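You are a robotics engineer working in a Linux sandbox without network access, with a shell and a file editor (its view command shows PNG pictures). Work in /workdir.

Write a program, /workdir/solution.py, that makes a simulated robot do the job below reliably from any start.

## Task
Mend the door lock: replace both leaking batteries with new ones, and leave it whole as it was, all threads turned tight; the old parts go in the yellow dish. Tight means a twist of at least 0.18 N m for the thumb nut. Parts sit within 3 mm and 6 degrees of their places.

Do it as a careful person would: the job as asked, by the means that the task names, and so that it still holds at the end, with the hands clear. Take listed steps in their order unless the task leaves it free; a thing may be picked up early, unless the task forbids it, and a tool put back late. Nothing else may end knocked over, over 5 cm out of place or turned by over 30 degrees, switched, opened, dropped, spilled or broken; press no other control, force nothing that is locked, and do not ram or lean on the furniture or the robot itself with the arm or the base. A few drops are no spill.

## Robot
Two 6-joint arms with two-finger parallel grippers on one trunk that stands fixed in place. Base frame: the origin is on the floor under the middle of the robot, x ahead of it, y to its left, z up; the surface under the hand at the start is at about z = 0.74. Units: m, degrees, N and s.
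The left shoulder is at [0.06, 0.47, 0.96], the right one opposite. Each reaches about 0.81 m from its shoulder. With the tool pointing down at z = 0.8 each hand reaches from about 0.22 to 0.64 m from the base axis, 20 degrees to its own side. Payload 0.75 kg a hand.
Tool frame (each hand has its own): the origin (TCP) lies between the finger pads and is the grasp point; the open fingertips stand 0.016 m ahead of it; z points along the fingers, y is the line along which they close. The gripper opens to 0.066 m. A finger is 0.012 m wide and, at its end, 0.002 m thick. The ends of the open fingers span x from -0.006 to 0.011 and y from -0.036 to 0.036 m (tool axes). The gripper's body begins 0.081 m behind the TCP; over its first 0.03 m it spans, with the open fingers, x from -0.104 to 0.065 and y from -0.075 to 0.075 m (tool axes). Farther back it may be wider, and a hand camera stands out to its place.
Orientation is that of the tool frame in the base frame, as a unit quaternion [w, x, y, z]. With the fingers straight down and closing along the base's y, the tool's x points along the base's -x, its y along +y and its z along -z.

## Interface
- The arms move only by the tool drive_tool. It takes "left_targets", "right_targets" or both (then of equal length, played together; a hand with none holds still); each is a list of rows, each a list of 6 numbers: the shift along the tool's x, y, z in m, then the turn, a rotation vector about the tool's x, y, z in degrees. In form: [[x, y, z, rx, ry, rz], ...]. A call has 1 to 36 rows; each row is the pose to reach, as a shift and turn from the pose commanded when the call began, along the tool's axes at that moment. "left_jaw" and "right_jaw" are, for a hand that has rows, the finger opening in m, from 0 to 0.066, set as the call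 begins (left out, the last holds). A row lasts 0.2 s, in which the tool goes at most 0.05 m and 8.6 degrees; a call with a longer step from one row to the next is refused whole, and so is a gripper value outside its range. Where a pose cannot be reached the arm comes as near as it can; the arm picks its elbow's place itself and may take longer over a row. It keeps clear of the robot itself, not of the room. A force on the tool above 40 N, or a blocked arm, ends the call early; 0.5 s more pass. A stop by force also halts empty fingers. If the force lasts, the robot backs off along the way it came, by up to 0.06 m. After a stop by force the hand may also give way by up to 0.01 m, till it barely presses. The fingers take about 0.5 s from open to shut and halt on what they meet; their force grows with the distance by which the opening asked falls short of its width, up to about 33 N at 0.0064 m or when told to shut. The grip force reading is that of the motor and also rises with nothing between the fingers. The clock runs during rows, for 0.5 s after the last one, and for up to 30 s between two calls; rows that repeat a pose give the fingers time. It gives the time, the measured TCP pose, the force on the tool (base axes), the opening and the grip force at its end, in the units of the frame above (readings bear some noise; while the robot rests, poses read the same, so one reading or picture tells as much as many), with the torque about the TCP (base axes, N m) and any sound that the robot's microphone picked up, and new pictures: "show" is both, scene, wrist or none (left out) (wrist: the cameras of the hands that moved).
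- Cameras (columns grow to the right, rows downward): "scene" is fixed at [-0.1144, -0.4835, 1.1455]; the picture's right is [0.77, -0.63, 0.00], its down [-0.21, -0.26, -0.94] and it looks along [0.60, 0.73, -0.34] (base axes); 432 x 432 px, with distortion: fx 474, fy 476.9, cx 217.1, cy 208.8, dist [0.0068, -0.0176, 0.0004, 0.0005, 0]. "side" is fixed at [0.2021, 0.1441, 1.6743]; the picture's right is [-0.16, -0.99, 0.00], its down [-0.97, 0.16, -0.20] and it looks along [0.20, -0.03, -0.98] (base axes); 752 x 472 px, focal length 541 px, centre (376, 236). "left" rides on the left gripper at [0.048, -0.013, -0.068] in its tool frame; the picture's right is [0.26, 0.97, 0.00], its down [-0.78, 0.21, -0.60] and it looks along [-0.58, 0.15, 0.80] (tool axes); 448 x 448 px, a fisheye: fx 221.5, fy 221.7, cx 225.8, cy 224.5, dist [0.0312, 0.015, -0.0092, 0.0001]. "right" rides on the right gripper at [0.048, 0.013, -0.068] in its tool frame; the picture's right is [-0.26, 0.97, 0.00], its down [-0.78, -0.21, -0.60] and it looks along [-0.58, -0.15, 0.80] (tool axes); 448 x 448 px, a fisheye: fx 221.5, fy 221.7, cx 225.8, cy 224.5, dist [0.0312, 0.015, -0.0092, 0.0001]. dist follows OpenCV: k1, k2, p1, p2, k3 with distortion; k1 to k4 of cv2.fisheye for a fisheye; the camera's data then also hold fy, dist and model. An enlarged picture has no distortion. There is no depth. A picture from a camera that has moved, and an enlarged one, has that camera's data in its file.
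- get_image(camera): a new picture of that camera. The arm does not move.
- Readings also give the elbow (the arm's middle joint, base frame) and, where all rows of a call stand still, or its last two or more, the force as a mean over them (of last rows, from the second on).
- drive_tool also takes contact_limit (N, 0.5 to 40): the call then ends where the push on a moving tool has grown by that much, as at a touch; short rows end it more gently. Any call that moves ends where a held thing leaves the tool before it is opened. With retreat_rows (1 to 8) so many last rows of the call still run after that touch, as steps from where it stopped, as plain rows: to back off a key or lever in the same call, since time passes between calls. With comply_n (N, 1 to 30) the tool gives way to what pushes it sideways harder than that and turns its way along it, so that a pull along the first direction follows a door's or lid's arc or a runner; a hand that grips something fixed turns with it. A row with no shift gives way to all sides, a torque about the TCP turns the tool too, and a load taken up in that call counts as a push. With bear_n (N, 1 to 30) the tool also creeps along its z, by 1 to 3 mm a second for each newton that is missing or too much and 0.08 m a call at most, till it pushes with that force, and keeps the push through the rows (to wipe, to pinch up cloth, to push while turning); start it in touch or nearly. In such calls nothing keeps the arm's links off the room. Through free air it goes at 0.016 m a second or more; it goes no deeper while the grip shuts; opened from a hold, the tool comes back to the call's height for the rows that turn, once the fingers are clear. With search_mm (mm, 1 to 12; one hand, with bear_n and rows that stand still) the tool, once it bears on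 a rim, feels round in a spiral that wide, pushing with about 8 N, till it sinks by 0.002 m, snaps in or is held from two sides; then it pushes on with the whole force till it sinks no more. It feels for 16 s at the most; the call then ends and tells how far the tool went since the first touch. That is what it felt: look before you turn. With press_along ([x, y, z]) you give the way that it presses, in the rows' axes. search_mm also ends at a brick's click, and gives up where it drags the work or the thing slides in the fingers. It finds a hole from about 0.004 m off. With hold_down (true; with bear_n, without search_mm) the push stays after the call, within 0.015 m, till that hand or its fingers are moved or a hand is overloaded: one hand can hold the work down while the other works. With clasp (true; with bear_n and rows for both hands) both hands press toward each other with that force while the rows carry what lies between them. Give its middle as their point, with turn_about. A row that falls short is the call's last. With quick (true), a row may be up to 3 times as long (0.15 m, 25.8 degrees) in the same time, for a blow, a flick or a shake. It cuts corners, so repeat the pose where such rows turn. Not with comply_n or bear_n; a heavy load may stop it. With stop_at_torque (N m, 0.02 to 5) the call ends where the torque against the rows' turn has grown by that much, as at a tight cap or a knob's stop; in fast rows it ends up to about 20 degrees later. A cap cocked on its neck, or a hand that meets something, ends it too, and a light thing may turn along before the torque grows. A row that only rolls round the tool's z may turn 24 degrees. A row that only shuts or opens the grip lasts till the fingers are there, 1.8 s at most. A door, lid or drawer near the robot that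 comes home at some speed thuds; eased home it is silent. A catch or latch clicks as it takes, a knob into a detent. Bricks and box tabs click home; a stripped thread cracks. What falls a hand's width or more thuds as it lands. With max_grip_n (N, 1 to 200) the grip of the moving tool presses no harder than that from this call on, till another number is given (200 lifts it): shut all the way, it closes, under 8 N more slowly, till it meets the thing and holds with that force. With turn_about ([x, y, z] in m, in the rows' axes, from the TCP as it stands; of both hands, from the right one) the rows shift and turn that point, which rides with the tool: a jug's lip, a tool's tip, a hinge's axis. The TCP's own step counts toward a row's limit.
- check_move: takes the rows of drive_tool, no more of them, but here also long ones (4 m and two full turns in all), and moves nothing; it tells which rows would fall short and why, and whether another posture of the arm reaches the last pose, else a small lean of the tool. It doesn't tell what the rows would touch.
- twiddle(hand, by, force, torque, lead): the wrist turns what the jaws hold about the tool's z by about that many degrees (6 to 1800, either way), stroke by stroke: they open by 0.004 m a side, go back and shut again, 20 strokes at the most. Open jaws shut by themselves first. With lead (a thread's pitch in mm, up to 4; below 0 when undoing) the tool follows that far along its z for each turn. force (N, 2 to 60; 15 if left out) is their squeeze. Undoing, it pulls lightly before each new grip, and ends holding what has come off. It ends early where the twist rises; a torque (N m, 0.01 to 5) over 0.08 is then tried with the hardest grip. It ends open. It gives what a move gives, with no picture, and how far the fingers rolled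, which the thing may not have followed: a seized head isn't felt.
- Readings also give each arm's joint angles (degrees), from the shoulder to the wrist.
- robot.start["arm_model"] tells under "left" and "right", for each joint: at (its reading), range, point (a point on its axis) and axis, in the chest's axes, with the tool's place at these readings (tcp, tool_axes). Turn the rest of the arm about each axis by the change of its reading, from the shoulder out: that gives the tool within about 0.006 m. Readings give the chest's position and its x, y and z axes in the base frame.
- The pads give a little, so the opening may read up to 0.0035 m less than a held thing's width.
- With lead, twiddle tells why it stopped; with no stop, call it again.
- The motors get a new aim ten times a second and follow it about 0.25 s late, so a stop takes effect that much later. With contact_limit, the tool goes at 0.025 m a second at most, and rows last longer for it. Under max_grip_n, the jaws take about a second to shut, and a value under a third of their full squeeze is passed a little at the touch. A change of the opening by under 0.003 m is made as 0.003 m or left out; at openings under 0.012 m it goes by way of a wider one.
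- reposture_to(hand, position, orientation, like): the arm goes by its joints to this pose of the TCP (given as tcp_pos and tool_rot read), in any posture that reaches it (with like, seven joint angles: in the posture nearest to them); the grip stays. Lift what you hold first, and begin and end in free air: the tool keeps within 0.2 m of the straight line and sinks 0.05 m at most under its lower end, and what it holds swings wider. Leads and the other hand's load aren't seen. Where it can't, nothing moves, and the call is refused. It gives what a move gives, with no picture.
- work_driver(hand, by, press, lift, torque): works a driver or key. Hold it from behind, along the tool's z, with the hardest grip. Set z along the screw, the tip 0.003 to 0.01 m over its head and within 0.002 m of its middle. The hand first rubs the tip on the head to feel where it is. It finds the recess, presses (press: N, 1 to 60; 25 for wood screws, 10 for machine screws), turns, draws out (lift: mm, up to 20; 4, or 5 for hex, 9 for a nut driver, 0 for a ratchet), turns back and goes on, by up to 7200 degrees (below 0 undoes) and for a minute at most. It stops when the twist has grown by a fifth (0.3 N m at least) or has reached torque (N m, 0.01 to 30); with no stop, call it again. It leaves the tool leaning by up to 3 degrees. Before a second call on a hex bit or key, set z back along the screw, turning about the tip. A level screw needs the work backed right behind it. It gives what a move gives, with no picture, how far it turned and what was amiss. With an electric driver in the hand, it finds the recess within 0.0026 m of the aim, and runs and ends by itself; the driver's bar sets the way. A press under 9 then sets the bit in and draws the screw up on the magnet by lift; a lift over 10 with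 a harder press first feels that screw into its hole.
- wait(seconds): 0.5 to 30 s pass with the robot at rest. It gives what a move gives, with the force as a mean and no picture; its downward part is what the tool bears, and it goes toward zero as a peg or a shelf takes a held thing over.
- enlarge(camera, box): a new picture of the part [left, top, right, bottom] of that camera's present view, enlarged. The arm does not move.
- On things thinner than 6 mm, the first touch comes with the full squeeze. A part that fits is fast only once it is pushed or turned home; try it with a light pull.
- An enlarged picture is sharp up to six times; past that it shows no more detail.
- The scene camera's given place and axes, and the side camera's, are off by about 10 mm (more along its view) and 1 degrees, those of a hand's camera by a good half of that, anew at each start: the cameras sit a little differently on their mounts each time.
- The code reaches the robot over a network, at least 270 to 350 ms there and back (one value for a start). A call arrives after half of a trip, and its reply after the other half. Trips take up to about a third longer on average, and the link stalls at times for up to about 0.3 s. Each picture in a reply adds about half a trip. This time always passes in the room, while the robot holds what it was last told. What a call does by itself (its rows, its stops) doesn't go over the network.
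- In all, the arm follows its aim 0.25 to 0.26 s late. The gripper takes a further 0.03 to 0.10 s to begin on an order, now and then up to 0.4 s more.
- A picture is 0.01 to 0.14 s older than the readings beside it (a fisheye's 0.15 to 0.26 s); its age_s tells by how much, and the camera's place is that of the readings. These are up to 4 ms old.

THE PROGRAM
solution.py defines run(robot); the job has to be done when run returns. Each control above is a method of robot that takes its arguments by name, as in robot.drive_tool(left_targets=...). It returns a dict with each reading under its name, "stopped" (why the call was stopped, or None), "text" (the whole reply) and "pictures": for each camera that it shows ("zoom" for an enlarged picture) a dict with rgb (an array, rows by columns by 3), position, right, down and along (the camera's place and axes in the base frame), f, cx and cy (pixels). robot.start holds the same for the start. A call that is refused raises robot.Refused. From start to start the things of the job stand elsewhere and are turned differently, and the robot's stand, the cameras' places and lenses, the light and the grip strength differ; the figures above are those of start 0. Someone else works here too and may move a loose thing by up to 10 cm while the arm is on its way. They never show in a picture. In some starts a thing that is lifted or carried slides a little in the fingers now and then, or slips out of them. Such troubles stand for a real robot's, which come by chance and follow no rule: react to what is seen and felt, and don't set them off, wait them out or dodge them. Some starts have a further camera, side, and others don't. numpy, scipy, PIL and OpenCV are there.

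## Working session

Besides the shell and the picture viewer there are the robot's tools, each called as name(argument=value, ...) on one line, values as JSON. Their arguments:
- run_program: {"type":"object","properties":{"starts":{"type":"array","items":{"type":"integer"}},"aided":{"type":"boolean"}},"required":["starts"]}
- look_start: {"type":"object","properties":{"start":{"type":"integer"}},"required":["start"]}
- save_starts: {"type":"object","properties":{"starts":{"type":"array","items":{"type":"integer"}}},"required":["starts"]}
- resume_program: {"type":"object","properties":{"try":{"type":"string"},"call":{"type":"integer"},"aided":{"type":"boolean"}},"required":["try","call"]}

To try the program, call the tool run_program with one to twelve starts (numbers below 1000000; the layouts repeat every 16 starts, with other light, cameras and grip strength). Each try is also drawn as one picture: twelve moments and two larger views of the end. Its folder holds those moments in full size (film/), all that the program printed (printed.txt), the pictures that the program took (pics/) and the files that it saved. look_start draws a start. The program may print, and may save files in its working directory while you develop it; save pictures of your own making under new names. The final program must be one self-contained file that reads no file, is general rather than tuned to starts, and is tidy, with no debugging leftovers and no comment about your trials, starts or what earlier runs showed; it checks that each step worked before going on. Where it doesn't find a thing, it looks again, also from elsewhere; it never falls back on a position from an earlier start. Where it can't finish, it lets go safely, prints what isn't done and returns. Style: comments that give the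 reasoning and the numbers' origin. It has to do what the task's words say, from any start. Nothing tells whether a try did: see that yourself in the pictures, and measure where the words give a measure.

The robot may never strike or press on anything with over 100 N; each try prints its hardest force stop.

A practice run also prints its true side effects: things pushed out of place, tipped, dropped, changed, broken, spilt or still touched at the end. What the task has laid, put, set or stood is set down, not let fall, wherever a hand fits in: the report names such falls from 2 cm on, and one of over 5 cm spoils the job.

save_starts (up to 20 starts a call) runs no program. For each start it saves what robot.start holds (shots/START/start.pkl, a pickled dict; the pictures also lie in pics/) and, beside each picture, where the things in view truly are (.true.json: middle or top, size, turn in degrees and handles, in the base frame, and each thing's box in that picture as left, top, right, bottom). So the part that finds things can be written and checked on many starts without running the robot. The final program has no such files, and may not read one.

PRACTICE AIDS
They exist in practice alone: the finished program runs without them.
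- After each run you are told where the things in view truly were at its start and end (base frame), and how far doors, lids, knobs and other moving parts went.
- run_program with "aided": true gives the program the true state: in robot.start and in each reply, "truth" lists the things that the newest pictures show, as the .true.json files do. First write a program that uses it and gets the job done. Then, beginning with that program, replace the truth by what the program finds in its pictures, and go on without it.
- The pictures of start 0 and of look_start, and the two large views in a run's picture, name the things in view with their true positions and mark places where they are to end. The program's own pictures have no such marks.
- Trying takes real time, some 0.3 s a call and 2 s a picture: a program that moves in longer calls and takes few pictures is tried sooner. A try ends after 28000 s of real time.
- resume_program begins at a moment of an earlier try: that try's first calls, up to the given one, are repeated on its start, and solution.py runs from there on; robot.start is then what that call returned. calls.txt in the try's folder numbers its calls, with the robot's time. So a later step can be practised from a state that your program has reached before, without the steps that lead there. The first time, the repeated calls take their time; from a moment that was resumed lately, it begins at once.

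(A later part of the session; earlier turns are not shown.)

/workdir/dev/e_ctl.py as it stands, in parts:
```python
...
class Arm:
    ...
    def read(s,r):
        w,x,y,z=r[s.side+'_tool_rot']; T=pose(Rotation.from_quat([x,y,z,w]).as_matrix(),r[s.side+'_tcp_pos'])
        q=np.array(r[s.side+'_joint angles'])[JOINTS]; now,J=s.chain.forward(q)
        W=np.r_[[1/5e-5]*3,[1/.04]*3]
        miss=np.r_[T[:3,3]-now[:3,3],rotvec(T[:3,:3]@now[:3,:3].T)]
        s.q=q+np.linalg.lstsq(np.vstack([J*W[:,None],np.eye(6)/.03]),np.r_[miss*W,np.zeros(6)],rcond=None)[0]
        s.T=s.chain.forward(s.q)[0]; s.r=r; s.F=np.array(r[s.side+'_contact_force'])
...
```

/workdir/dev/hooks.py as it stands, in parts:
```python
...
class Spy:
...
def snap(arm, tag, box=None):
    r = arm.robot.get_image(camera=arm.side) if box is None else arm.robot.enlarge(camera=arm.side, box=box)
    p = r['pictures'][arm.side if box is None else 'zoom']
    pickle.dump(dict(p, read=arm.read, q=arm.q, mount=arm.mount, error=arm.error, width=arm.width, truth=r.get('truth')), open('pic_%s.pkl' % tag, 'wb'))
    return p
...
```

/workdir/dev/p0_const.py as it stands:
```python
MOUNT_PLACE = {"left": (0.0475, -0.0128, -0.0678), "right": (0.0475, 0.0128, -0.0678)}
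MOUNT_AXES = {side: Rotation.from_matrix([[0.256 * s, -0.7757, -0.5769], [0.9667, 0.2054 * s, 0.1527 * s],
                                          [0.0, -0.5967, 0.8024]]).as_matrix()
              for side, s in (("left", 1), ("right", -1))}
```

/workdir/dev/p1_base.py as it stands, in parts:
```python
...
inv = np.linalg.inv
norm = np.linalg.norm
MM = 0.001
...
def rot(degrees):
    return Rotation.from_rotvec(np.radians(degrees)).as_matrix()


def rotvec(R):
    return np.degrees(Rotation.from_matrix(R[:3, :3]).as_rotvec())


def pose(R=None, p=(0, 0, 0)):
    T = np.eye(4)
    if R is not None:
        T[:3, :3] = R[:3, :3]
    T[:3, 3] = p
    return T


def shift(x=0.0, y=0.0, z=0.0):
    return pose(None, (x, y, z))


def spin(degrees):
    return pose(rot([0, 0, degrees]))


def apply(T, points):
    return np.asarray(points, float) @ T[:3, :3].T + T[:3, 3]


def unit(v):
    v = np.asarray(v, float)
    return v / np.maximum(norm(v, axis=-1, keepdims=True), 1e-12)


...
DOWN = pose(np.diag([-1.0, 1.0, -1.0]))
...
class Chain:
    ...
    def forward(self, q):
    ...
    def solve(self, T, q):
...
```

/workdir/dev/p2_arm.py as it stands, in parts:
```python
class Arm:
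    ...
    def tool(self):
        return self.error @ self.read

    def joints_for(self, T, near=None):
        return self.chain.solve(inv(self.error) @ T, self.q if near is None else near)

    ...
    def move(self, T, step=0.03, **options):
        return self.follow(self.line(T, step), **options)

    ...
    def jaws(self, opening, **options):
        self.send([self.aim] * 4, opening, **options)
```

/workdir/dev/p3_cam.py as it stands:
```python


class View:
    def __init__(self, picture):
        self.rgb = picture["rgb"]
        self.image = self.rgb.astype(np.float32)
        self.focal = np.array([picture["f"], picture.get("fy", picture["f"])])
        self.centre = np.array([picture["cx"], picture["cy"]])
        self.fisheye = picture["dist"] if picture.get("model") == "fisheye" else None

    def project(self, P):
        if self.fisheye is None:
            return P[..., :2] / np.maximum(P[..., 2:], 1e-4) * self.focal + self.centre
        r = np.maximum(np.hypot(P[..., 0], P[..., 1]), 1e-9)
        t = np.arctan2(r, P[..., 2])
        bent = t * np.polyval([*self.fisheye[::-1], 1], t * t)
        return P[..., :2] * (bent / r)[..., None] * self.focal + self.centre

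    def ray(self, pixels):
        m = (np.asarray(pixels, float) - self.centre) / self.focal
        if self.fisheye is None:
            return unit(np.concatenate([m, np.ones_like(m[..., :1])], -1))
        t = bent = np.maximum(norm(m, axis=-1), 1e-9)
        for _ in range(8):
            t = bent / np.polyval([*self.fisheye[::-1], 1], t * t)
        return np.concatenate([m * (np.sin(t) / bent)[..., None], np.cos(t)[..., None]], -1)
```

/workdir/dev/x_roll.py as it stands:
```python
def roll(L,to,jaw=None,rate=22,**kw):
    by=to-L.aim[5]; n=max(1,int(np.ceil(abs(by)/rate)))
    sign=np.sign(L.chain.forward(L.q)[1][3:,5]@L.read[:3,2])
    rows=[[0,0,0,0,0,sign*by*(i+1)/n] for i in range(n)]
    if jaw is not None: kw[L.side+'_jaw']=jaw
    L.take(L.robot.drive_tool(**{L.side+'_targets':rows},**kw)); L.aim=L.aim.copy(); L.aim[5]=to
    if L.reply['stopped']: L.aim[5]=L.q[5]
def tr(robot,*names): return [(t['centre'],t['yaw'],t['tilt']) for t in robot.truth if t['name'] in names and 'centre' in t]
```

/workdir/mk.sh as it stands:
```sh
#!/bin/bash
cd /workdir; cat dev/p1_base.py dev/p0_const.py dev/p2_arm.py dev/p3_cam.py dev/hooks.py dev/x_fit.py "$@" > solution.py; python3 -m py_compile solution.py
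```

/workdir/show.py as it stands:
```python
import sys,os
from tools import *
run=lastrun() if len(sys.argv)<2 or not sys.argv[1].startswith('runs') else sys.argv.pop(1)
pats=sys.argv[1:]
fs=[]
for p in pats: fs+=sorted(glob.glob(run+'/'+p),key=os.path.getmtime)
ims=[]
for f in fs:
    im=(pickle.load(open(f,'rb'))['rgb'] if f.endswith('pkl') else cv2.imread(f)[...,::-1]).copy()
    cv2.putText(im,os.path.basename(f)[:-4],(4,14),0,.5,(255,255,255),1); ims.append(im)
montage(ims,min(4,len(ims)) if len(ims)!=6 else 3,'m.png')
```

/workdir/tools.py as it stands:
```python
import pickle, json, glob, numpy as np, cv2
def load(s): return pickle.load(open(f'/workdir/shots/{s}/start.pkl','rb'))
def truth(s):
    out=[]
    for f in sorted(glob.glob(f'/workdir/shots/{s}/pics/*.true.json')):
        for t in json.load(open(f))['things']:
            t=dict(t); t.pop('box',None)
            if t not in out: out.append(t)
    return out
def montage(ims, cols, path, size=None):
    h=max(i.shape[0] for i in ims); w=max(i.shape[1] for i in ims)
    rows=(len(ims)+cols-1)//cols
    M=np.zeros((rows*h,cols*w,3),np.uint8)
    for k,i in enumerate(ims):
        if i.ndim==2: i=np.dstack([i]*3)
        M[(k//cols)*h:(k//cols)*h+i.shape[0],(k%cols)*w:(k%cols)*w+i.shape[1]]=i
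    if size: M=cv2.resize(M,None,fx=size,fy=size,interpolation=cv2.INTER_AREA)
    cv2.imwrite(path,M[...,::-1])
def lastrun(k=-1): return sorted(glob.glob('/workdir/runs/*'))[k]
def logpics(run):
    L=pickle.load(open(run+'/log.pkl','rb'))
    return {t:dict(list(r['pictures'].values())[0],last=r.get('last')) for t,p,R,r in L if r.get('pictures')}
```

```bash
cd /workdir; cat $(ls -d runs/* | tail -1)/log.txt | grep -v '^right\|^chest' | cut -c1-1800; python3 show.py 'pic_[nco]*' 'fit_h[124]*'
```

```text
    lifted #76 t 165 p [395.06  74.44 854.18]  w 25.1 F [-5.1  3.5 -4.4] q6 -20
      down #80 t 172 p [290.82  21.66 760.74] err [ 0.82  1.66 -3.26] rot [ 0.57 -0.04  0.13] w 25.1 F [-3.5  5.8 -1.3] q6 -7
fix h1 res 0.29 129 moved [-5.29 -3.21 -6.18] [ 1.84 -1.47  0.24]
      grip #97 t 202 p [363.28 166.15 815.04] err [ 0.56 -0.62  1.04] rot [-0.1  -0.45 -0.2 ] w 39.9 F [ 1.5 -0.2 -1.2] q6 -29
fix h2 res 0.39 108 moved [-0.31 -2.81 -1.3 ] [-0.81  0.95 -0.38]
      grip #103 t 211 p [363.19 167.9  813.21] err [ 0.46  1.13 -0.79] rot [ 0.22 -0.05  0.22] w 39.9 F [-6.9  6.7 -1.6] q6 -28
      shut #105 t 215 p [363.44 167.04 813.74]  w 24.3 F [-3.   3.1 -0.2] q6 -159
    turned #106 t 219 p [363.84 166.86 814.22]  w 24.3 F [-0.7  1.1  0.4] q6 160
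      shut #109 t 227 p [364.39 166.38 814.42]  w 25.1 F [ 2.2 -0.7 -0.6] q6 -159
    turned #110 t 231 p [364.39 166.4  814.5 ]  w 24.7 F [-2.5  3.4  0.1] q6 159
      shut #113 t 238 p [364.55 166.3  814.71]  w 25.1 F [ 1.1 -0.9 -1. ] q6 -159
    turned #114 t 242 p [364.28 166.16 815.  ]  w 24.3 F [-2.6  1.8 -0.8] q6 159
      shut #117 t 250 p [364.68 166.11 815.19]  w 24.7 F [ 2.2 -0.9  0.2] q6 -159
    turned #118 t 253 p [364.18 166.06 815.08]  w 24.3 F [-2.4  1.9  0.4] q6 159
      shut #121 t 261 p [364.75 165.94 815.2 ]  w 25.1 F [ 2.5 -1.1  1.2] q6 -160
    turned #122 t 265 p [364.33 165.67 815.16]  w 25.1 F [-2.3  1.6 -0.5] q6 160
      shut #125 t 273 p [364.56 166.15 815.39]  w 24.3 F [ 2.4 -1.2  0.8] q6 -159
    turned #126 t 276 p [364.45 165.62 815.34]  w 24.3 F [-3.5  2.9  0.2] q6 159
      shut #129 t 284 p [364.65 165.83 815.47]  w 24.7 F [ 2.4 -0.2  1.5] q6 -160
    turned #130 t 288 p [364.42 165.51 815.56]  w 24.7 F [-3.9  3.4  0.1] q6 159
    lifted #131 t 291 p [365.82 163.48 855.96]  w 24.7 F [ 7.4 -8.2 -0.3] q6 160
[([0.392, 0.181, 0.778], -71.0, 0), ([0.366, 0.167, 0.849], 3.0, 2), ([0.293, 0.011, 0.753], -131.0, 0)]
      down #136 t 301 p [280.37  71.1  762.76] err [ 0.37  1.1  -1.24] rot [ 0.16  0.1  -0.02] w 24.7 F [-4.1  6.  -2.2] q6 -11
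fix h3 res 0.62 114 moved [ 6.29 -4.08  3.15] [ 2.82  2.44 -0.04]
fix h4 res 0.16 126 moved [-4.38  9.94  1.28] [-4.19 -1.9   0.29]
CHECKPOINT cover call 150
     cover #154 t 332 p [378.54 119.52 795.37] err [-0.46  0.02 -0.63] rot [ 0.1   0.1  -0.12] w 65.7 F [-2.6  2.5 -1.3] q6 -23
   #155 get_image: None ['taken']
      shut #156 t 335 p [379.24 119.35 795.84] err [ 0.24 -0.15 -0.16] rot [-0.04  0.08 -0.22] w 57.0 F [-2.   2.1  0.5] q6 -23
    lifted #157 t 339 p [380.21 120.15 854.49]  w 57.0 F [ 3.4 -2.7 -2. ] q6 -23
   #158 get_image: None ['taken']
[([0.392, 0.181, 0.778], -71.0, 0), ([0.38, 0.123, 0.838], -71.0, 1)]
      down #161 t 346 p [270.41 201.23 782.15] err [0.41 1.23 1.15] rot [ 0.27 -0.02 -0.11] w 57.0 F [-5.9  5.9  4.2] q6 -19
[{'name': 'door lock', 'centre': [0.392, 0.181, 0.778], 'size': [0.27, 0.138, 0.064], 'yaw': -71.0, 'tilt': 0, 'foot_top_z': [0.746, 0.81]}, {'name': 'battery strap', 'centre': [0.379, 0.119, 0.787], 'size': [0.116, 0.016, 0.009], 'yaw': -71.0, 'tilt': 0, 'foot_top_z': [0.783, 0.792]}, {'name': 'battery cover', 'centre': [0.265, 0.193, 0.763], 'size': [0.132, 0.058, 0.034], 'yaw': -72.0, 'tilt': 0, 'foot_top_z': [0.746, 0.78]}, {'name': 'fresh battery', 'centre': [0.541, -0.064, 0.748], 'size': [0.017, 0.034, 0.017], 'yaw': -31.0, 'tilt': 0, 'foot_top_z': [0.74, 0.757]}, {'name': 'fresh battery', 'centre': [0.456, -0.159, 0.755], 'size': [0.017, 0.034, 0.017], 'yaw': 121.0, 'tilt': 7, 'foot_top_z': [0.745, 0.764]}, {'name': 'thumb nut', 'centre': [0.283, 0.062, 0.753], 'size': [0.026, 0.026, 0.014], 'yaw': -179.0, 'tilt': 0, 'foot_top_z': [0.746, 0.76]}, {'name': 'thumb nut', 'centre': [0.293, 0.011, 0.753], 'size': [0.026, 0.026, 0.014], 'yaw': -131.0, 'tilt': 0, 'foot_top_z': [0.746, 0.76]}, {'name': 'leaking battery', 'centre':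 [0.373, 0.137, 0.773], 'size': [0.017, 0.034, 0.017], 'yaw': -71.0, 'tilt': 0, 'foot_top_z': [0.765, 0.782]}, {'name': 'leaking battery', 'centre': [0.385, 0.101, 0.773], 'size': [0.017, 0.034, 0.017], 'yaw': -71.0, 'tilt': 0, 'foot_top_z': [0.765, 0.782]}, {'name': 'yellow dish', 'top': [0.279, -0.102, 0.75], 'size': [0.108, 0.078], 'yaw': -90.0}, {'name': 'repair tray', 'centre': [0.341, 0.092, 0.747], 'size': [0.58, 0.3, 0.014], 'yaw': -90.0, 'tilt': 0, 'foot_top_z': [0.74, 0.754]}, {'name': 'cell rest', 'centre': [0.414, -0.098, 0.753], 'size': [0.08, 0.048, 0.015], 'yaw': -90.0, 'tilt': 0, 'foot_top_z': [0.746, 0.761]}, {'name': 'yellow dish', 'centre': [0.279, -0.102, 0.758], 'size': [0.12, 0.09, 0.025], 'yaw': -90.0, 'tilt': 0, 'foot_to
CHECKPOINT open call 165
```

View /workdir/m.png

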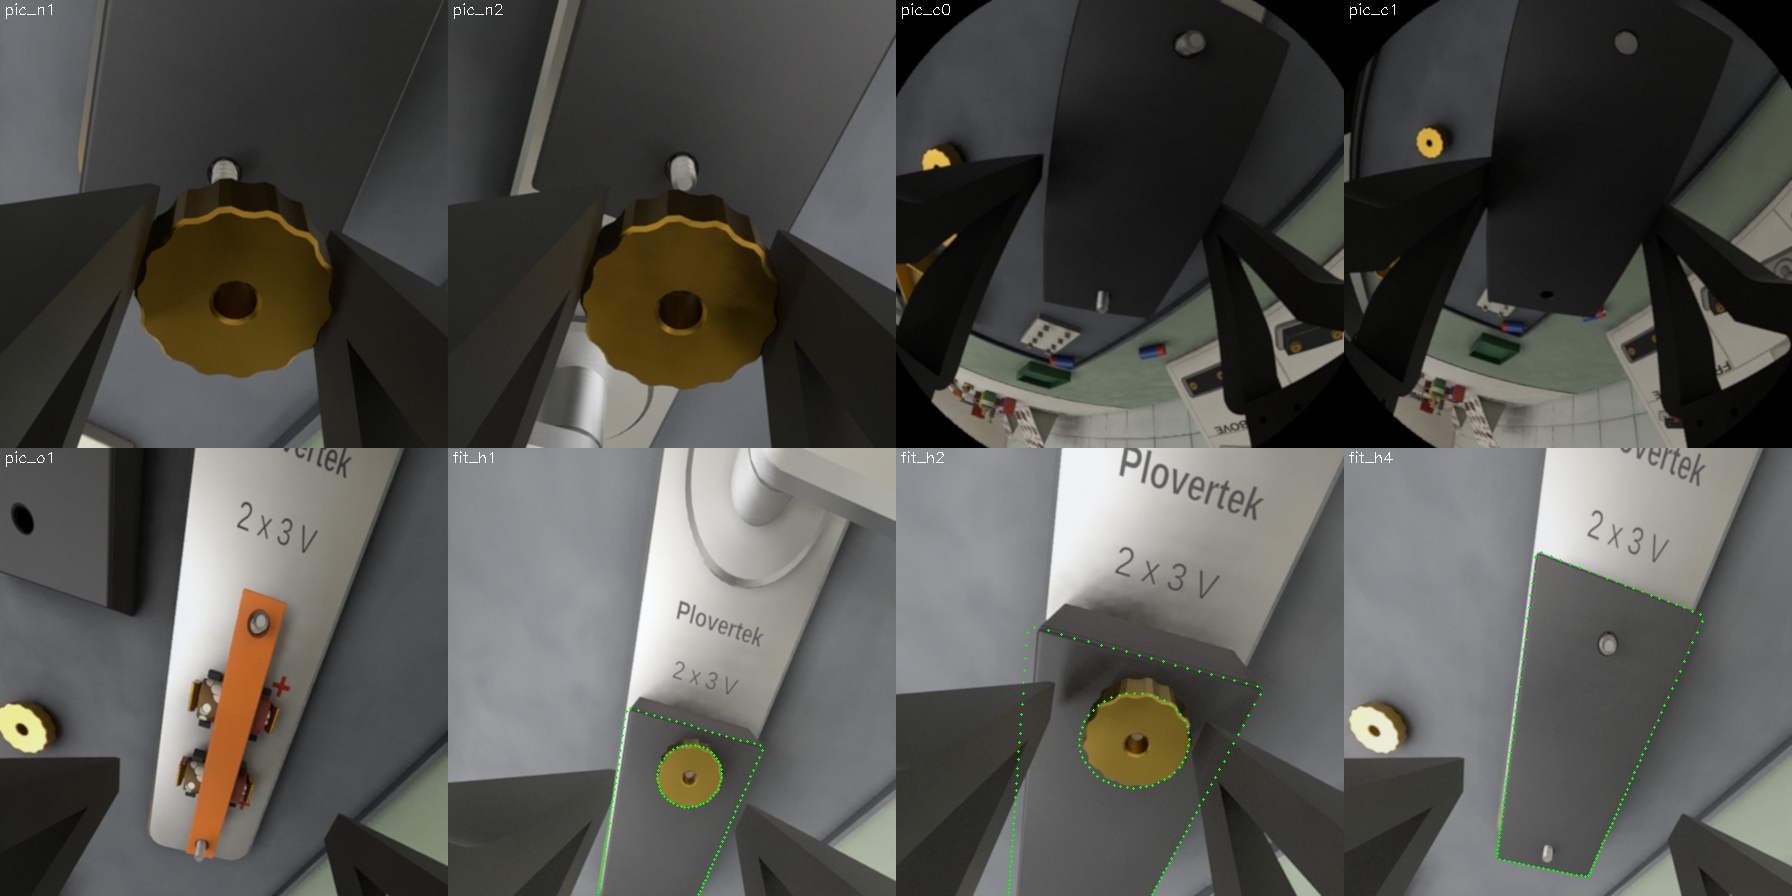

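```bash
cd /workdir; cat > dev/e4.py <<'E'
def run(robot):
    robot=Spy(robot); L=Arm(robot,'left'); R=Arm(robot,'right')
    T={t['name']:t for t in robot.start['truth']}
    c=np.array(T['battery cover']['centre']); yaw=T['battery cover']['yaw']
    W=shift(c[0],c[1],.762)@spin(yaw)
    pickle.dump((W,robot.start),open('W.pkl','wb'))
    R.move(shift(.3,-.33,1.0)@DOWN)
    for A,box in ((R,[100,120,340,330]),):
        snap(A,'R66',box); A.jaws(.03); snap(A,'R30',[160,140,290,270])
    L.move(shift(.3,.5,1.0)@DOWN)
    snap(L,'L66',[110,120,350,330]); L.jaws(.03); snap(L,'L30',[160,140,290,270]); L.jaws(.066)
    rng=np.random.default_rng(int(c[0]*1e4))
    yaws=np.linspace(-125,165,20)
    for k,y in enumerate(yaws):
        for _ in range(100):
            tilt=rng.normal(0,12,2)*(k%4>1)
            Rt=pose(rot([*tilt,0]))@spin(y-45)@DOWN
            d=unit(Rt[:3,:3]@unit([rng.uniform(-.3,.1),rng.uniform(-.1,.1),1]))
            cam=c+[0,0,.02]-d*rng.uniform(.15,.24)
            G=pose(Rt,cam-Rt[:3,:3]@L.mount[:3,3])
            q=L.joints_for(G)
            if q is not None and G[2,3]>.865 and abs(q[5])<170 and G[0,3]>.28 and G[0,3]<.45: break
        else: continue
        L.move(shift(*rng.normal(0,.008,3))@G); L.move(G)
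        v=View(dict(robot.start['pictures']['left'])); P=apply(inv(L.tool@L.mount)@W,[[x,y,.034] for x in(-.085,.085) for y in(-.045,.045)]); uv=v.project(P)
        lo=np.clip(uv.min(0)-8,0,447); hi=np.clip(uv.max(0)+8,0,447)
        snap(L,'v%02d'%k,[int(a) for a in (*lo,*hi)])
E
./mk.sh dev/x_roll.py dev/e4.py
```

```text
(no output)
```

run_program(starts=[0,3,6,9,12,21], aided=true)

```text
start 0: the program ran to its end; ended at 112 s after 69 calls; force stops 0; side effects: none; picture: runs/011_start0/film.png
truly, at the start (base frame, m): door lock middle [0.392, 0.184, 0.778], turned -71.0 degrees; battery cover middle [0.379, 0.121, 0.779], turned -71.0 degrees; fresh battery middle [0.541, -0.064, 0.748], turned -31.0 degrees; fresh battery middle [0.456, -0.158, 0.755], turned 121.0 degrees; thumb nut middle [0.363, 0.169, 0.803], turned -71.0 degrees; thumb nut middle [0.395, 0.074, 0.803], turned -71.0 degrees; yellow dish top [0.279, -0.101, 0.75], turned -90.0 degrees; yellow dish middle [0.279, -0.101, 0.758], turned -90.0 degrees; repair tray middle [0.34, 0.093, 0.747], turned -90.0 degrees; cell rest middle [0.414, -0.097, 0.753], turned -90.0 degrees; leaflet middle [0.7, 0.099, 0.873], turned -90.0 degrees; recycling tub middle [0.468, -0.31, 0.75], turned -90.0 degrees
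truly, at the end (base frame, m): door lock middle [0.392, 0.184, 0.778], turned -71.0 degrees; battery cover middle [0.379, 0.121, 0.779], turned -71.0 degrees; fresh battery middle [0.541, -0.064, 0.748], turned -31.0 degrees; fresh battery middle [0.456, -0.158, 0.755], turned 121.0 degrees; thumb nut middle [0.363, 0.169, 0.803], turned -71.0 degrees; thumb nut middle [0.395, 0.074, 0.803], turned -71.0 degrees; yellow dish top [0.279, -0.101, 0.75], turned -90.0 degrees; repair tray middle [0.34, 0.093, 0.747], turned -90.0 degrees; cell rest middle [0.414, -0.097, 0.753], turned -90.0 degrees; recycling tub middle [0.468, -0.31, 0.75], turned -90.0 degrees; yellow dish middle [0.279, -0.101, 0.758], turned -90.0 degrees; leaflet middle [0.7, 0.099, 0.873], turned -90.0 degrees

start 3: the program ran to its end; ended at 109 s after 69 calls; force stops 0; side effects: none; picture: runs/011_start3/film.png
truly, at the start (base frame, m): door lock middle [0.387, 0.139, 0.778], turned -110.0 degrees; battery cover middle [0.338, 0.099, 0.779], turned -110.0 degrees; fresh battery middle [0.322, -0.162, 0.754], turned 148.0 degrees; fresh battery middle [0.431, -0.221, 0.758], turned -171.0 degrees; thumb nut middle [0.355, 0.146, 0.803], turned -110.0 degrees; thumb nut middle [0.321, 0.052, 0.803], turned -110.0 degrees; yellow dish top [0.25, -0.123, 0.75], turned -97.0 degrees; yellow dish middle [0.25, -0.123, 0.758], turned -97.0 degrees; repair tray middle [0.333, 0.064, 0.747], turned -97.0 degrees; cell rest middle [0.385, -0.134, 0.753], turned -97.0 degrees; recycling tub middle [0.418, -0.36, 0.75], turned -90.0 degrees; leaflet middle [0.688, 0.091, 0.873], turned -81.0 degrees
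truly, at the end (base frame, m): door lock middle [0.387, 0.139, 0.778], turned -110.0 degrees; battery cover middle [0.338, 0.099, 0.779], turned -110.0 degrees; fresh battery middle [0.322, -0.162, 0.754], turned 148.0 degrees; fresh battery middle [0.431, -0.221, 0.758], turned -171.0 degrees; thumb nut middle [0.355, 0.146, 0.803], turned -110.0 degrees; thumb nut middle [0.321, 0.052, 0.803], turned -110.0 degrees; yellow dish top [0.25, -0.123, 0.75], turned -97.0 degrees; repair tray middle [0.333, 0.064, 0.747], turned -97.0 degrees; recycling tub middle [0.418, -0.36, 0.75], turned -90.0 degrees; yellow dish middle [0.25, -0.123, 0.758], turned -97.0 degrees; cell rest middle [0.385, -0.134, 0.753], turned -97.0 degrees; leaflet middle [0.688, 0.091, 0.873], turned -81.0 degrees

start 6: the program ran to its end; ended at 107 s after 69 calls; force stops 0; side effects: none; picture: runs/011_start6/film.png
truly, at the start (base frame, m): door lock middle [0.324, 0.269, 0.778], turned -84.0 degrees; battery cover middle [0.298, 0.211, 0.779], turned -84.0 degrees; fresh battery middle [0.492, 0.065, 0.748], turned -107.0 degrees; fresh battery middle [0.407, 0.207, 0.755], turned 13.0 degrees; thumb nut middle [0.292, 0.261, 0.803], turned -84.0 degrees; thumb nut middle [0.303, 0.161, 0.803], turned -84.0 degrees; yellow dish top [0.25, -0.024, 0.75], turned -89.0 degrees; yellow dish middle [0.25, -0.024, 0.758], turned -89.0 degrees; cell rest middle [0.385, -0.017, 0.753], turned -89.0 degrees; repair tray middle [0.307, 0.172, 0.747], turned -89.0 degrees; recycling tub middle [0.418, -0.21, 0.75], turned -90.0 degrees; leaflet middle [0.659, 0.243, 0.873], turned -96.0 degrees
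truly, at the end (base frame, m): door lock middle [0.324, 0.269, 0.778], turned -84.0 degrees; battery cover middle [0.298, 0.211, 0.779], turned -84.0 degrees; fresh battery middle [0.492, 0.065, 0.748], turned -107.0 degrees; fresh battery middle [0.407, 0.207, 0.755], turned 13.0 degrees; thumb nut middle [0.292, 0.261, 0.803], turned -84.0 degrees; thumb nut middle [0.303, 0.161, 0.803], turned -84.0 degrees; yellow dish top [0.25, -0.024, 0.75], turned -89.0 degrees; repair tray middle [0.307, 0.172, 0.747], turned -89.0 degrees; recycling tub middle [0.418, -0.21, 0.75], turned -90.0 degrees; yellow dish middle [0.25, -0.024, 0.758], turned -89.0 degrees; cell rest middle [0.385, -0.017, 0.753], turned -89.0 degrees; leaflet middle [0.659, 0.243, 0.873], turned -96.0 degrees

start 9: the program ran to its end; ended at 108 s after 69 calls; force stops 0; side effects: none; picture: runs/011_start9/film.png
truly, at the start (base frame, m): door lock middle [0.408, 0.348, 0.778], turned -92.0 degrees; battery cover middle [0.374, 0.294, 0.779], turned -92.0 degrees; fresh battery middle [0.394, 0.162, 0.754], turned 86.0 degrees; fresh battery middle [0.502, 0.049, 0.761], turned 178.0 degrees; thumb nut middle [0.375, 0.344, 0.803], turned -92.0 degrees; thumb nut middle [0.372, 0.244, 0.803], turned -92.0 degrees; yellow dish top [0.284, 0.029, 0.75], turned -96.0 degrees; yellow dish middle [0.284, 0.029, 0.758], turned -96.0 degrees; cell rest middle [0.419, 0.02, 0.753], turned -96.0 degrees; repair tray middle [0.364, 0.217, 0.747], turned -96.0 degrees; recycling tub middle [0.468, -0.26, 0.75], turned -90.0 degrees; leaflet middle [0.725, 0.056, 0.873], turned -100.0 degrees
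truly, at the end (base frame, m): door lock middle [0.408, 0.348, 0.778], turned -92.0 degrees; battery cover middle [0.374, 0.294, 0.779], turned -92.0 degrees; fresh battery middle [0.394, 0.161, 0.755], turned 86.0 degrees; fresh battery middle [0.613, 0.023, 0.748], turned -10.0 degrees; thumb nut middle [0.375, 0.344, 0.803], turned -92.0 degrees; thumb nut middle [0.372, 0.244, 0.803], turned -92.0 degrees; yellow dish top [0.284, 0.029, 0.75], turned -96.0 degrees; repair tray middle [0.364, 0.217, 0.747], turned -96.0 degrees; recycling tub middle [0.468, -0.26, 0.75], turned -90.0 degrees; yellow dish middle [0.284, 0.029, 0.758], turned -96.0 degrees; cell rest middle [0.419, 0.02, 0.753], turned -96.0 degrees; leaflet middle [0.725, 0.056, 0.873], turned -100.0 degrees

start 12: the program ran to its end; ended at 106 s after 69 calls; force stops 0; side effects: none; picture: runs/011_start12/film.png
truly, at the start (base frame, m): door lock middle [0.361, 0.298, 0.778], turned -77.0 degrees; battery cover middle [0.341, 0.237, 0.779], turned -77.0 degrees; fresh battery middle [0.58, 0.031, 0.749], turned 144.0 degrees; fresh battery middle [0.433, 0.084, 0.76], turned -155.0 degrees; thumb nut middle [0.33, 0.286, 0.803], turned -77.0 degrees; thumb nut middle [0.353, 0.188, 0.803], turned -77.0 degrees; yellow dish top [0.3, 0.032, 0.75], turned -91.0 degrees; yellow dish middle [0.3, 0.032, 0.758], turned -91.0 degrees; cell rest middle [0.435, 0.035, 0.753], turned -91.0 degrees; repair tray middle [0.362, 0.226, 0.747], turned -91.0 degrees; recycling tub middle [0.468, -0.21, 0.75], turned -90.0 degrees
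truly, at the end (base frame, m): door lock middle [0.361, 0.298, 0.778], turned -77.0 degrees; battery cover middle [0.341, 0.237, 0.779], turned -77.0 degrees; fresh battery middle [0.58, 0.031, 0.749], turned 144.0 degrees; fresh battery middle [0.433, 0.084, 0.76], turned -155.0 degrees; thumb nut middle [0.33, 0.286, 0.803], turned -77.0 degrees; thumb nut middle [0.353, 0.188, 0.803], turned -77.0 degrees; yellow dish top [0.3, 0.032, 0.75], turned -91.0 degrees; repair tray middle [0.362, 0.226, 0.747], turned -91.0 degrees; yellow dish middle [0.3, 0.032, 0.758], turned -91.0 degrees; cell rest middle [0.435, 0.035, 0.753], turned -91.0 degrees; recycling tub middle [0.468, -0.21, 0.75], turned -90.0 degrees; leaflet middle [0.735, 0.295, 0.873], turned -95.0 degrees

start 21: the program crashed; ended at 50 s after 30 calls; force stops 0; side effects: none; picture: runs/011_start21/film.png
truly, at the start (base frame, m): door lock middle [0.334, 0.186, 0.778], turned -85.0 degrees; battery cover middle [0.306, 0.129, 0.779], turned -85.0 degrees; fresh battery middle [0.308, -0.013, 0.755], turned 129.0 degrees; fresh battery middle [0.42, -0.093, 0.754], turned -177.0 degrees; thumb nut middle [0.302, 0.179, 0.803], turned -85.0 degrees; thumb nut middle [0.31, 0.079, 0.803], turned -85.0 degrees; yellow dish top [0.32, -0.128, 0.75], turned -85.0 degrees; yellow dish middle [0.32, -0.128, 0.758], turned -85.0 degrees; repair tray middle [0.364, 0.071, 0.747], turned -85.0 degrees; cell rest middle [0.454, -0.112, 0.753], turned -85.0 degrees; recycling tub middle [0.468, -0.31, 0.75], turned -90.0 degrees; leaflet middle [0.742, 0.131, 0.873], turned -95.0 degrees
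truly, at the end (base frame, m): door lock middle [0.334, 0.186, 0.778], turned -85.0 degrees; battery cover middle [0.306, 0.129, 0.779], turned -85.0 degrees; fresh battery middle [0.308, -0.013, 0.755], turned 129.0 degrees; fresh battery middle [0.42, -0.093, 0.754], turned -177.0 degrees; thumb nut middle [0.302, 0.179, 0.803], turned -85.0 degrees; thumb nut middle [0.31, 0.079, 0.803], turned -85.0 degrees; yellow dish top [0.32, -0.128, 0.75], turned -85.0 degrees; repair tray middle [0.364, 0.071, 0.747], turned -85.0 degrees; yellow dish middle [0.32, -0.128, 0.758], turned -85.0 degrees; cell rest middle [0.454, -0.112, 0.753], turned -85.0 degrees; recycling tub middle [0.468, -0.31, 0.75], turned -90.0 degrees
Traceback (most recent call last):
  File "solution.py", line 302, in run
    L.move(shift(*rng.normal(0,.008,3))@G); L.move(G)
    ~~~~~~^^^^^^^^^^^^^^^^^^^^^^^^^^^^^^^^
  File "solution.py", line 178, in move
    return self.follow(self.line(T, step), **options)
           ~~~~~~~~~~~^^^^^^^^^^^^^^^^^^^^^^^^^^^^^^^
  File "solution.py", line 150, in follow
    way = np.where(np.abs(after - before) > 0.02, np.sign(after - before), way)
                          ~~~~~~^~~~~~~~
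TypeError: unsupported operand type(s) for -: 'NoneType' and 'float'
```

```bash
cd /workdir; python3 - <<'E'
from tools import *
ims=[]
for s in (0,3,6,9,12,21):
    for t in ('L66','R66','v03','v10','v16'):
        try: ims.append(pickle.load(open(f'runs/011_start{s}/pic_{t}.pkl','rb'))['rgb'])
        except Exception as e: ims.append(np.zeros((448,448,3),'u1'))
montage(ims,10,'m.png',.45)
E
```

```text
(no output)
```

View /workdir/m.png

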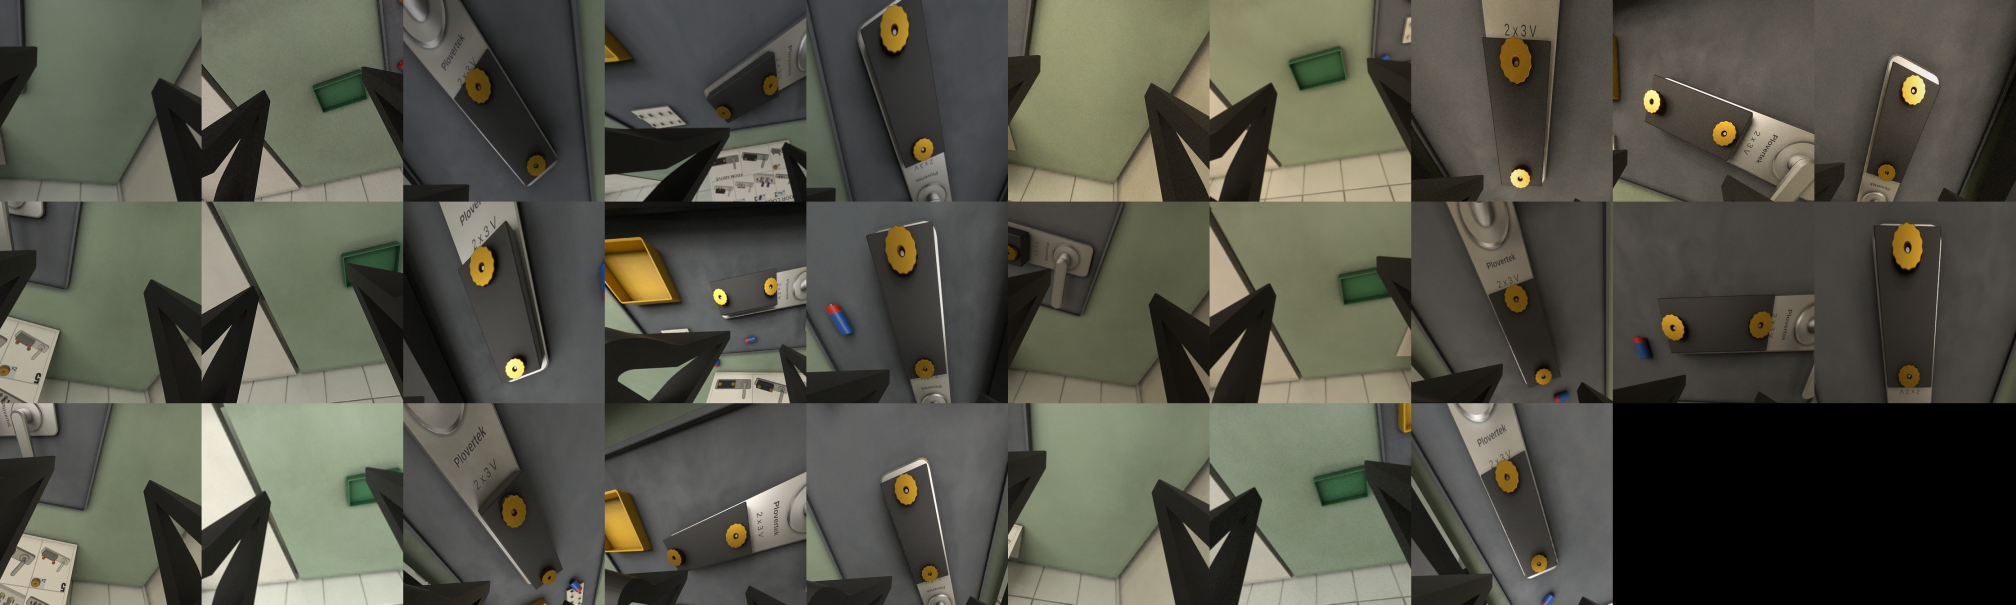

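```bash
cd /workdir; cat > dev/p4_fit.py <<'E'


ANY = np.zeros(3)
LIGHT = np.array([0.58, 0.58, 0.58])
WARM = np.array([0.7, 0.3, -1.0])


class Shape:
    def __init__(self):
        self.edges, self.solids = [], []

    def edge(self, points, tangents, inward, tone, weight):
        n = len(points)
        self.edges.append(np.c_[points, unit(tangents), unit(inward), np.tile(tone, (n, 1)), np.full(n, weight)])
        return self

    def line(self, a, b, inward=ANY, tone=ANY, weight=1.0, step=2 * MM):
        a, b = np.array(a, float), np.array(b, float)
        n = max(2, int(round(norm(b - a) / step)))
        t = (np.arange(n)[:, None] + 0.5) / n
        return self.edge(a + t * (b - a), np.tile(b - a, (n, 1)), np.tile(inward, (n, 1)), tone, weight)

    def ring(self, centre, radius, tone=ANY, weight=1.0, n=42):
        t = np.arange(n) * 2 * np.pi / n
        out = np.c_[np.cos(t), np.sin(t), 0 * t]
        return self.edge(centre + radius * out, np.cross(Z, out), -out, tone, weight)

    def frame(self, centre, half_x, half_y, tone=ANY, weight=1.0, margin=1.5 * MM):
        for along, across, a, b in ((X, Y, half_x, half_y), (Y, X, half_y, half_x)):
            for s in (-1, 1):
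                middle = centre + s * b * across
                self.line(middle - (a - margin) * along, middle + (a - margin) * along, -s * across, tone, weight)
        return self

    def box(self, centre, half, place=None):
        T = shift(*centre) if place is None else place @ shift(*centre)
        self.solids.append((T, np.array(half, float), False))
        return self

    def post(self, centre, radius, half_height, place=None):
        T = shift(*centre) if place is None else place @ shift(*centre)
        self.solids.append((T, np.array([radius, radius, half_height]), True))
        return self

    def add(self, other, place=np.eye(4), edges=True):
        R = place[:3, :3].T
        if edges:
            self.edges += [np.c_[apply(place, e[:, :3]), e[:, 3:6] @ R, e[:, 6:9] @ R, e[:, 9:]] for e in other.edges]
        self.solids += [(place @ T, half, round_) for T, half, round_ in other.solids]
        return self

    def hides(self, points, eye, grow):
        hidden = np.zeros(len(points), bool)
        for T, half, round_ in self.solids:
            a, b, half = apply(inv(T), points), apply(inv(T), eye), half + grow
            d = b - a + 1e-12
            t = np.sort([(-half - a) / d, (half - a) / d], axis=0)
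            enter, leave = t[0], t[1]
            if round_:
                dd, ad = (d[:, :2] ** 2).sum(1), (a[:, :2] * d[:, :2]).sum(1)
                root = np.sqrt(np.maximum(ad ** 2 - dd * ((a[:, :2] ** 2).sum(1) - half[0] ** 2), 0))
                enter[:, 0], leave[:, 0] = (-ad - root) / dd, (-ad + root) / dd
            hidden |= np.maximum(enter.max(1), 0) < np.minimum(leave.min(1), 1) - 1e-9
        return hidden


class Fit:
    def __init__(self, place, information, share, count):
        self.place, self.information, self.share, self.count = place, information, share, count


def nudge(T, x):
    return T @ pose(rot(x[3:]), x[:3])


def gap(A, B):
    D = inv(A) @ B
    return np.r_[D[:3, 3], rotvec(D)]


def edge_candidates(view, pixels, normals, tones, reach):
    s = np.arange(-reach - 2, reach + 2.01, 0.5)
    along = np.c_[-normals[:, 1], normals[:, 0]]
    grid = (pixels[:, None, None] + s[None, :, None, None] * normals[:, None, None]
            + np.array([-2.0, -1, 0, 1, 2])[None, None, :, None] * along[:, None, None]).astype(np.float32)
    flat = grid.reshape(len(pixels), -1, 2)
    strips = cv2.remap(view.image, flat[..., 0], flat[..., 1], cv2.INTER_LINEAR, borderMode=cv2.BORDER_REPLICATE)
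    slope = 2 * gaussian_filter1d(strips.reshape(*grid.shape[:3], 3).mean(2), 1.5, axis=1, order=1, mode="nearest")
    signed = norm(tones, axis=1) > 0
    g = np.where(signed[:, None], (slope * tones[:, None]).sum(2), np.abs(slope @ LIGHT))
    left, mid, right = g[:, :-2], g[:, 1:-1], g[:, 2:]
    peaks = np.where((mid >= left) & (mid > right) & (mid > 0), mid, 0)
    best = np.argsort(-peaks, axis=1)[:, :6]
    pick = lambda a: np.take_along_axis(a, best, 1)
    offset = s[1:-1][best] + 0.25 * pick(left - right) / np.minimum(pick(left - 2 * mid + right), -1e-6)
    strength = pick(peaks)
    clear = strength ** 2 / (strength ** 2 + (3 * view.grain) ** 2)
    return np.clip(offset, -reach - 2, reach + 2), clear ** 2 * (strength / np.maximum(strength[:, :1], 1e-6)) ** 0.35


def fit(view, shape, guess, spread, blind=None, reach=(8, 4, 2), start=None):
    table = np.vstack(shape.edges)
    prior = np.diag(1 / np.asarray(spread, float) ** 2)
    T = guess if start is None else start
    size = np.array(view.rgb.shape[1::-1])
    for r in reach:
        P = apply(T, table[:, :3])
        pixels = view.project(P)
        seen = (P[:, 2] > 0.01) & (pixels > 4).all(1) & (pixels < size - 5).all(1)
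        seen &= ~shape.hides(table[:, :3], inv(T)[:3, 3], -0.25 * MM)
        if blind is not None:
            seen &= ~blind.hides(P, np.zeros(3), 0.7 * MM)
        if seen.sum() < 8:
            return Fit(guess, np.zeros((6, 6)), 0.0, 0)
        e, pixels = table[seen], pixels[seen]
        towards = lambda d: view.project(apply(T, e[:, :3] + 1e-4 * d)) - pixels
        normals = unit(towards(e[:, 3:6]))[:, ::-1] * [1, -1]
        side = np.where((towards(e[:, 6:9]) * normals).sum(1) < 0, -1.0, 1.0)
        offsets, merit = edge_candidates(view, pixels, normals, e[:, 9:12] * side[:, None], r)
        G = np.stack([(towards(axis) * normals).sum(1) / 1e-4 for axis in np.eye(3)], 1)
        J = np.c_[G, np.radians(np.cross(e[:, :3], G))]
        x, away = np.zeros(6), gap(guess, T)
        for sigma in np.geomspace(r / 2, max(0.5, r / 5), 6):
            miss = offsets - (J @ x)[:, None]
            belief = merit * np.exp(-0.5 * (miss / sigma) ** 2)
            belief *= (e[:, 12] / (belief.sum(1) + 0.15))[:, None]
            trust = 1 / (sigma ** 2 + 1.0)
            information = J.T @ (J * belief.sum(1)[:, None]) * trust
            x += np.linalg.solve(information + prior, J.T @ (belief * miss).sum(1) * trust - prior @ (away + x))
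        T = nudge(T, x)
    found = (merit * (np.abs(offsets - (J @ x)[:, None]) < 1.2)).max(1)
    return Fit(T, information, float(found @ e[:, 12] / e[:, 12].sum()), int(seen.sum()))
E
python3 - <<'E'
s=open('/workdir/dev/p3_cam.py').read()
s=s.replace('''        self.focal =''','''        self.grain = max(0.15, 1.5 * np.median(np.abs(cv2.Sobel(cv2.blur(self.image @ LIGHT, (3, 3)), -1, 1, 0) / 8)))
        self.focal =''')
open('/workdir/dev/p3_cam.py','w').write(s)
E
cat > lib.py <<'E'
import glob,os
for _f in ['p1_base','p0_const','p2_arm','p3_cam','p4_fit']+[os.path.basename(f)[:-3] for f in sorted(glob.glob('/workdir/dev/p[5-9]*.py'))]:
    exec(compile(open(f'/workdir/dev/{_f}.py').read(),_f,'exec'))
from tools import *
np.set_printoptions(precision=2,suppress=True,linewidth=200)
def pk(f): return pickle.load(open(f,'rb'))
def overlay(view,shape,T,z=1,blind=None,im=None,col=(0,255,0)):
    if im is None: im=cv2.resize(np.clip((view.rgb/255.)**.75*255,0,255).astype('u1'),None,fx=z,fy=z,interpolation=cv2.INTER_CUBIC)
    t=np.vstack(shape.edges); P=apply(T,t[:,:3]); ok=~shape.hides(t[:,:3],inv(T)[:3,3],-.00025)&(P[:,2]>.01)
    if blind is not None: ok&=~blind.hides(P,np.zeros(3),.0007)
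    for u in view.project(P[ok]):
        if np.abs(u).max()<5000: cv2.circle(im,tuple(np.round((u+.5)*z-.5).astype(int)),0 if z==1 else 1,col,-1)
    return im
E
cat > a5.py <<'E'
from lib import *
S=Shape().frame(Z*.034,.066,.029).box(Z*.017,[.066,.029,.017])
for x in(-.05,.05): S.ring(np.array([x,0,.048]),.0126,WARM).post([x,0,.041],.0126,.007)
out={}
for s in (0,3,6,9,12,21):
    d=f'runs/011_start{s}'; W,st=pk(d+'/W.pkl'); out[s]=[]
    for f in sorted(glob.glob(d+'/pic_v*.pkl')):
        p=pk(f); v=View(p); T=inv(p['read']@p['mount'])@W
        im=v.image; m=((im[...,0]-im[...,2]>.45*im[...,0])&(im[...,0]>60)&(im[...,1]>.55*im[...,0]))|((im[...,0]>240)&(im[...,2]<210))
        n,lab,stt,cen=cv2.connectedComponentsWithStats(m.astype('u1'))
        N=apply(T,[[-.05,0,.048],[.05,0,.048]]); ex=v.project(N); area=np.pi*(.013*v.focal[0]/N[:,2])**2
        idx=[min([i for i in range(1,n) if .25<stt[i,4]/area[k]<2.2] or [0],key=lambda i:norm(cen[i]-ex[k])) for k in range(2)]
        if 0 in idx or idx[0]==idx[1]: print(f,'no nuts'); continue
        a=v.ray(cen[idx]); T=pose(Rotation.align_vectors(a,unit(N))[0].as_matrix())@T
        sc=np.arccos(unit(N)[0]@unit(N)[1])/np.arccos(a[0]@a[1]); c=apply(T,[0,0,.048]); T=shift(*c*(sc-1))@T
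        best=max((fit(v,S,T,[.01]*3+[3]*3,reach=r,start=T@shift(z=.048)@pose(rot([ax,0,0]))@shift(z=-.048)) for ax in(-4,0,4) for r in((8,5,3,2,2),(4,3,2,2))),key=lambda r:r.share)
        out[s].append((f,best.place,best.information,best.share))
    print(s,np.array([o[3] for o in out[s]]),'grain',v.grain)
pickle.dump(out,open('cal1.pkl','wb'))
E
python3 a5.py
cat > a6.py <<'E'
from lib import *
from scipy.optimize import least_squares
out=pk('cal1.pkl')
for s,o in out.items():
    W,st=pk(f'runs/011_start{s}/W.pkl'); ch=Chain(st,'left'); o=[(pk(f),T,I) for f,T,I,sh in o if sh>.5]
    for mode in ('joints','split','rigid'):
        def pred(x,p):
            M=pose(rot(x[9:12]),x[6:9]/1000)@p['mount']
            if mode=='joints': tool=ch.forward(p['q']+x[:6])[0]; Wl=W@shift(*x[12:15]/1000)@spin(x[15])
            if mode=='split': tool=pose(rot(x[3:6])@p['read'][:3,:3],p['read'][:3,3]); Wl=W@shift(*x[12:15]/1000)@spin(x[15])
            if mode=='rigid': tool=p['read']; Wl=W@shift(*x[12:15]/1000)@pose(rot(x[3:6]))
            return inv(tool@M)@Wl
        def res(x): return np.concatenate([np.linalg.cholesky(I+np.eye(6)*1e-6).T@gap(T,pred(x,p)) for p,T,I in o]+[x/np.r_[[3]*6,[8]*3,[.6]*3,[20]*3,3]*3])
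        r=least_squares(res,np.zeros(16),loss='soft_l1',f_scale=5)
        E=np.array([gap(T@shift(z=.04),pred(r.x,p)@shift(z=.04)) for p,T,I in o])*np.r_[[1000]*3,[1]*3]
        print(s,mode,len(o),'cost %.0f'%r.cost,'mad',np.median(np.abs(E),0)*1.48,r.x if mode=='joints' else '')
E
python3 a6.py
```

```text
runs/011_start0/pic_v15.pkl no nuts
0 [0.93 0.97 0.91 0.97 0.87 0.92 0.77 0.85 0.9  0.95 0.91 0.97 0.71 0.87 0.96 0.9  0.88 0.93 0.9 ] grain 0.8337499999997506
3 [0.88 0.75 0.94 0.91 0.92 0.87 0.82 0.81 0.87 0.98 0.88 0.93 0.92 0.9  0.93 0.85 0.94 0.9  0.91 0.85] grain 1.5225000000000968
6 [0.95 0.89 0.79 0.84 0.86 0.93 0.96 0.94 0.87 0.74 0.87 0.84 0.8  0.8  0.9  0.86 0.83 0.95 0.91 0.81] grain 1.111666666666558
9 [0.98 0.96 0.95 0.84 0.98 0.89 0.85 0.8  0.9  0.95 0.97 0.98 0.94 0.97 0.95 0.93 0.97 0.96 0.96 0.94] grain 0.7249999999999914
12 [0.98 0.96 0.87 0.93 0.96 0.94 0.78 0.78 0.88 0.97 0.86 0.85 0.94 0.9  0.96 0.97 0.95 0.9  0.95 0.96] grain 0.8095833333332747
21 [0.96 0.91 0.92 0.97 0.95 0.95 0.86] grain 1.0029166666664304
0 joints 19 cost 547 mad [0.24 0.22 0.6  0.49 0.41 0.12] [ 0.69  0.19 -0.94 -3.01  2.51 -0.61 -7.42  2.03  5.06  0.17  0.27  0.02 -4.01 -0.89  3.93  0.55]
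0 split 19 cost 3982 mad [1.13 1.09 1.18 0.83 1.21 0.49] 
0 rigid 19 cost 7333 mad [2.72 1.19 4.07 0.91 0.63 0.52] 
3 joints 20 cost 183 mad [0.16 0.15 0.41 0.26 0.45 0.06] [-0.83 -0.64  0.72  2.31  0.81  0.05  0.52  5.93  0.42  0.03  0.42 -0.    2.94 -4.87 -0.4   0.11]
3 split 20 cost 2215 mad [0.94 0.63 0.8  0.79 1.27 0.29] 
3 rigid 20 cost 5198 mad [1.56 1.38 1.57 0.63 0.6  0.32] 
6 joints 20 cost 255 mad [0.15 0.19 0.55 0.81 0.34 0.05] [-0.34  0.18 -0.19  0.9   2.61 -0.74 -4.08  3.65  0.87  0.11 -0.16  0.03  0.6  -7.83  0.01  0.56]
6 split 20 cost 3527 mad [2.09 0.51 1.79 0.67 0.87 0.28] 
6 rigid 20 cost 3838 mad [1.49 0.46 2.52 0.48 0.29 0.29] 
9 joints 20 cost 237 mad [0.09 0.16 0.24 0.3  0.29 0.07] [-0.32 -0.07 -0.32  1.42  1.11 -1.43  6.75 -0.26 -0.96 -0.27 -0.2   0.06  2.22 -2.58  0.82  0.12]
9 split 20 cost 1100 mad [0.3  0.36 0.44 1.04 0.6  0.14] 
9 rigid 20 cost 2251 mad [0.91 0.93 1.07 0.83 0.92 0.17] 
12 joints 20 cost 308 mad [0.19 0.28 0.47 1.05 0.24 0.08] [ -0.09  -0.07  -0.04  -0.31   1.33  -2.22   1.63  -3.08 -15.07   0.4    0.43   0.08  -1.33  -3.4    0.75   0.18]
12 split 20 cost 1698 mad [0.96 0.3  0.61 0.7  0.32 0.16] 
12 rigid 20 cost 2200 mad [0.94 0.6  1.22 0.65 0.33 0.13] 
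21 joints 7 cost 32 mad [0.04 0.14 0.34 0.45 0.23 0.07] [-0.25 -0.43 -0.    1.16 -1.31  2.04 -4.02  3.32 -0.77 -0.11 -0.28 -0.08  1.69  4.83  0.79 -0.79]
21 split 7 cost 104 mad [0.17 0.04 0.39 0.64 0.42 0.35] 
21 rigid 7 cost 315 mad [0.8  0.11 0.41 1.2  0.71 0.22] 
```

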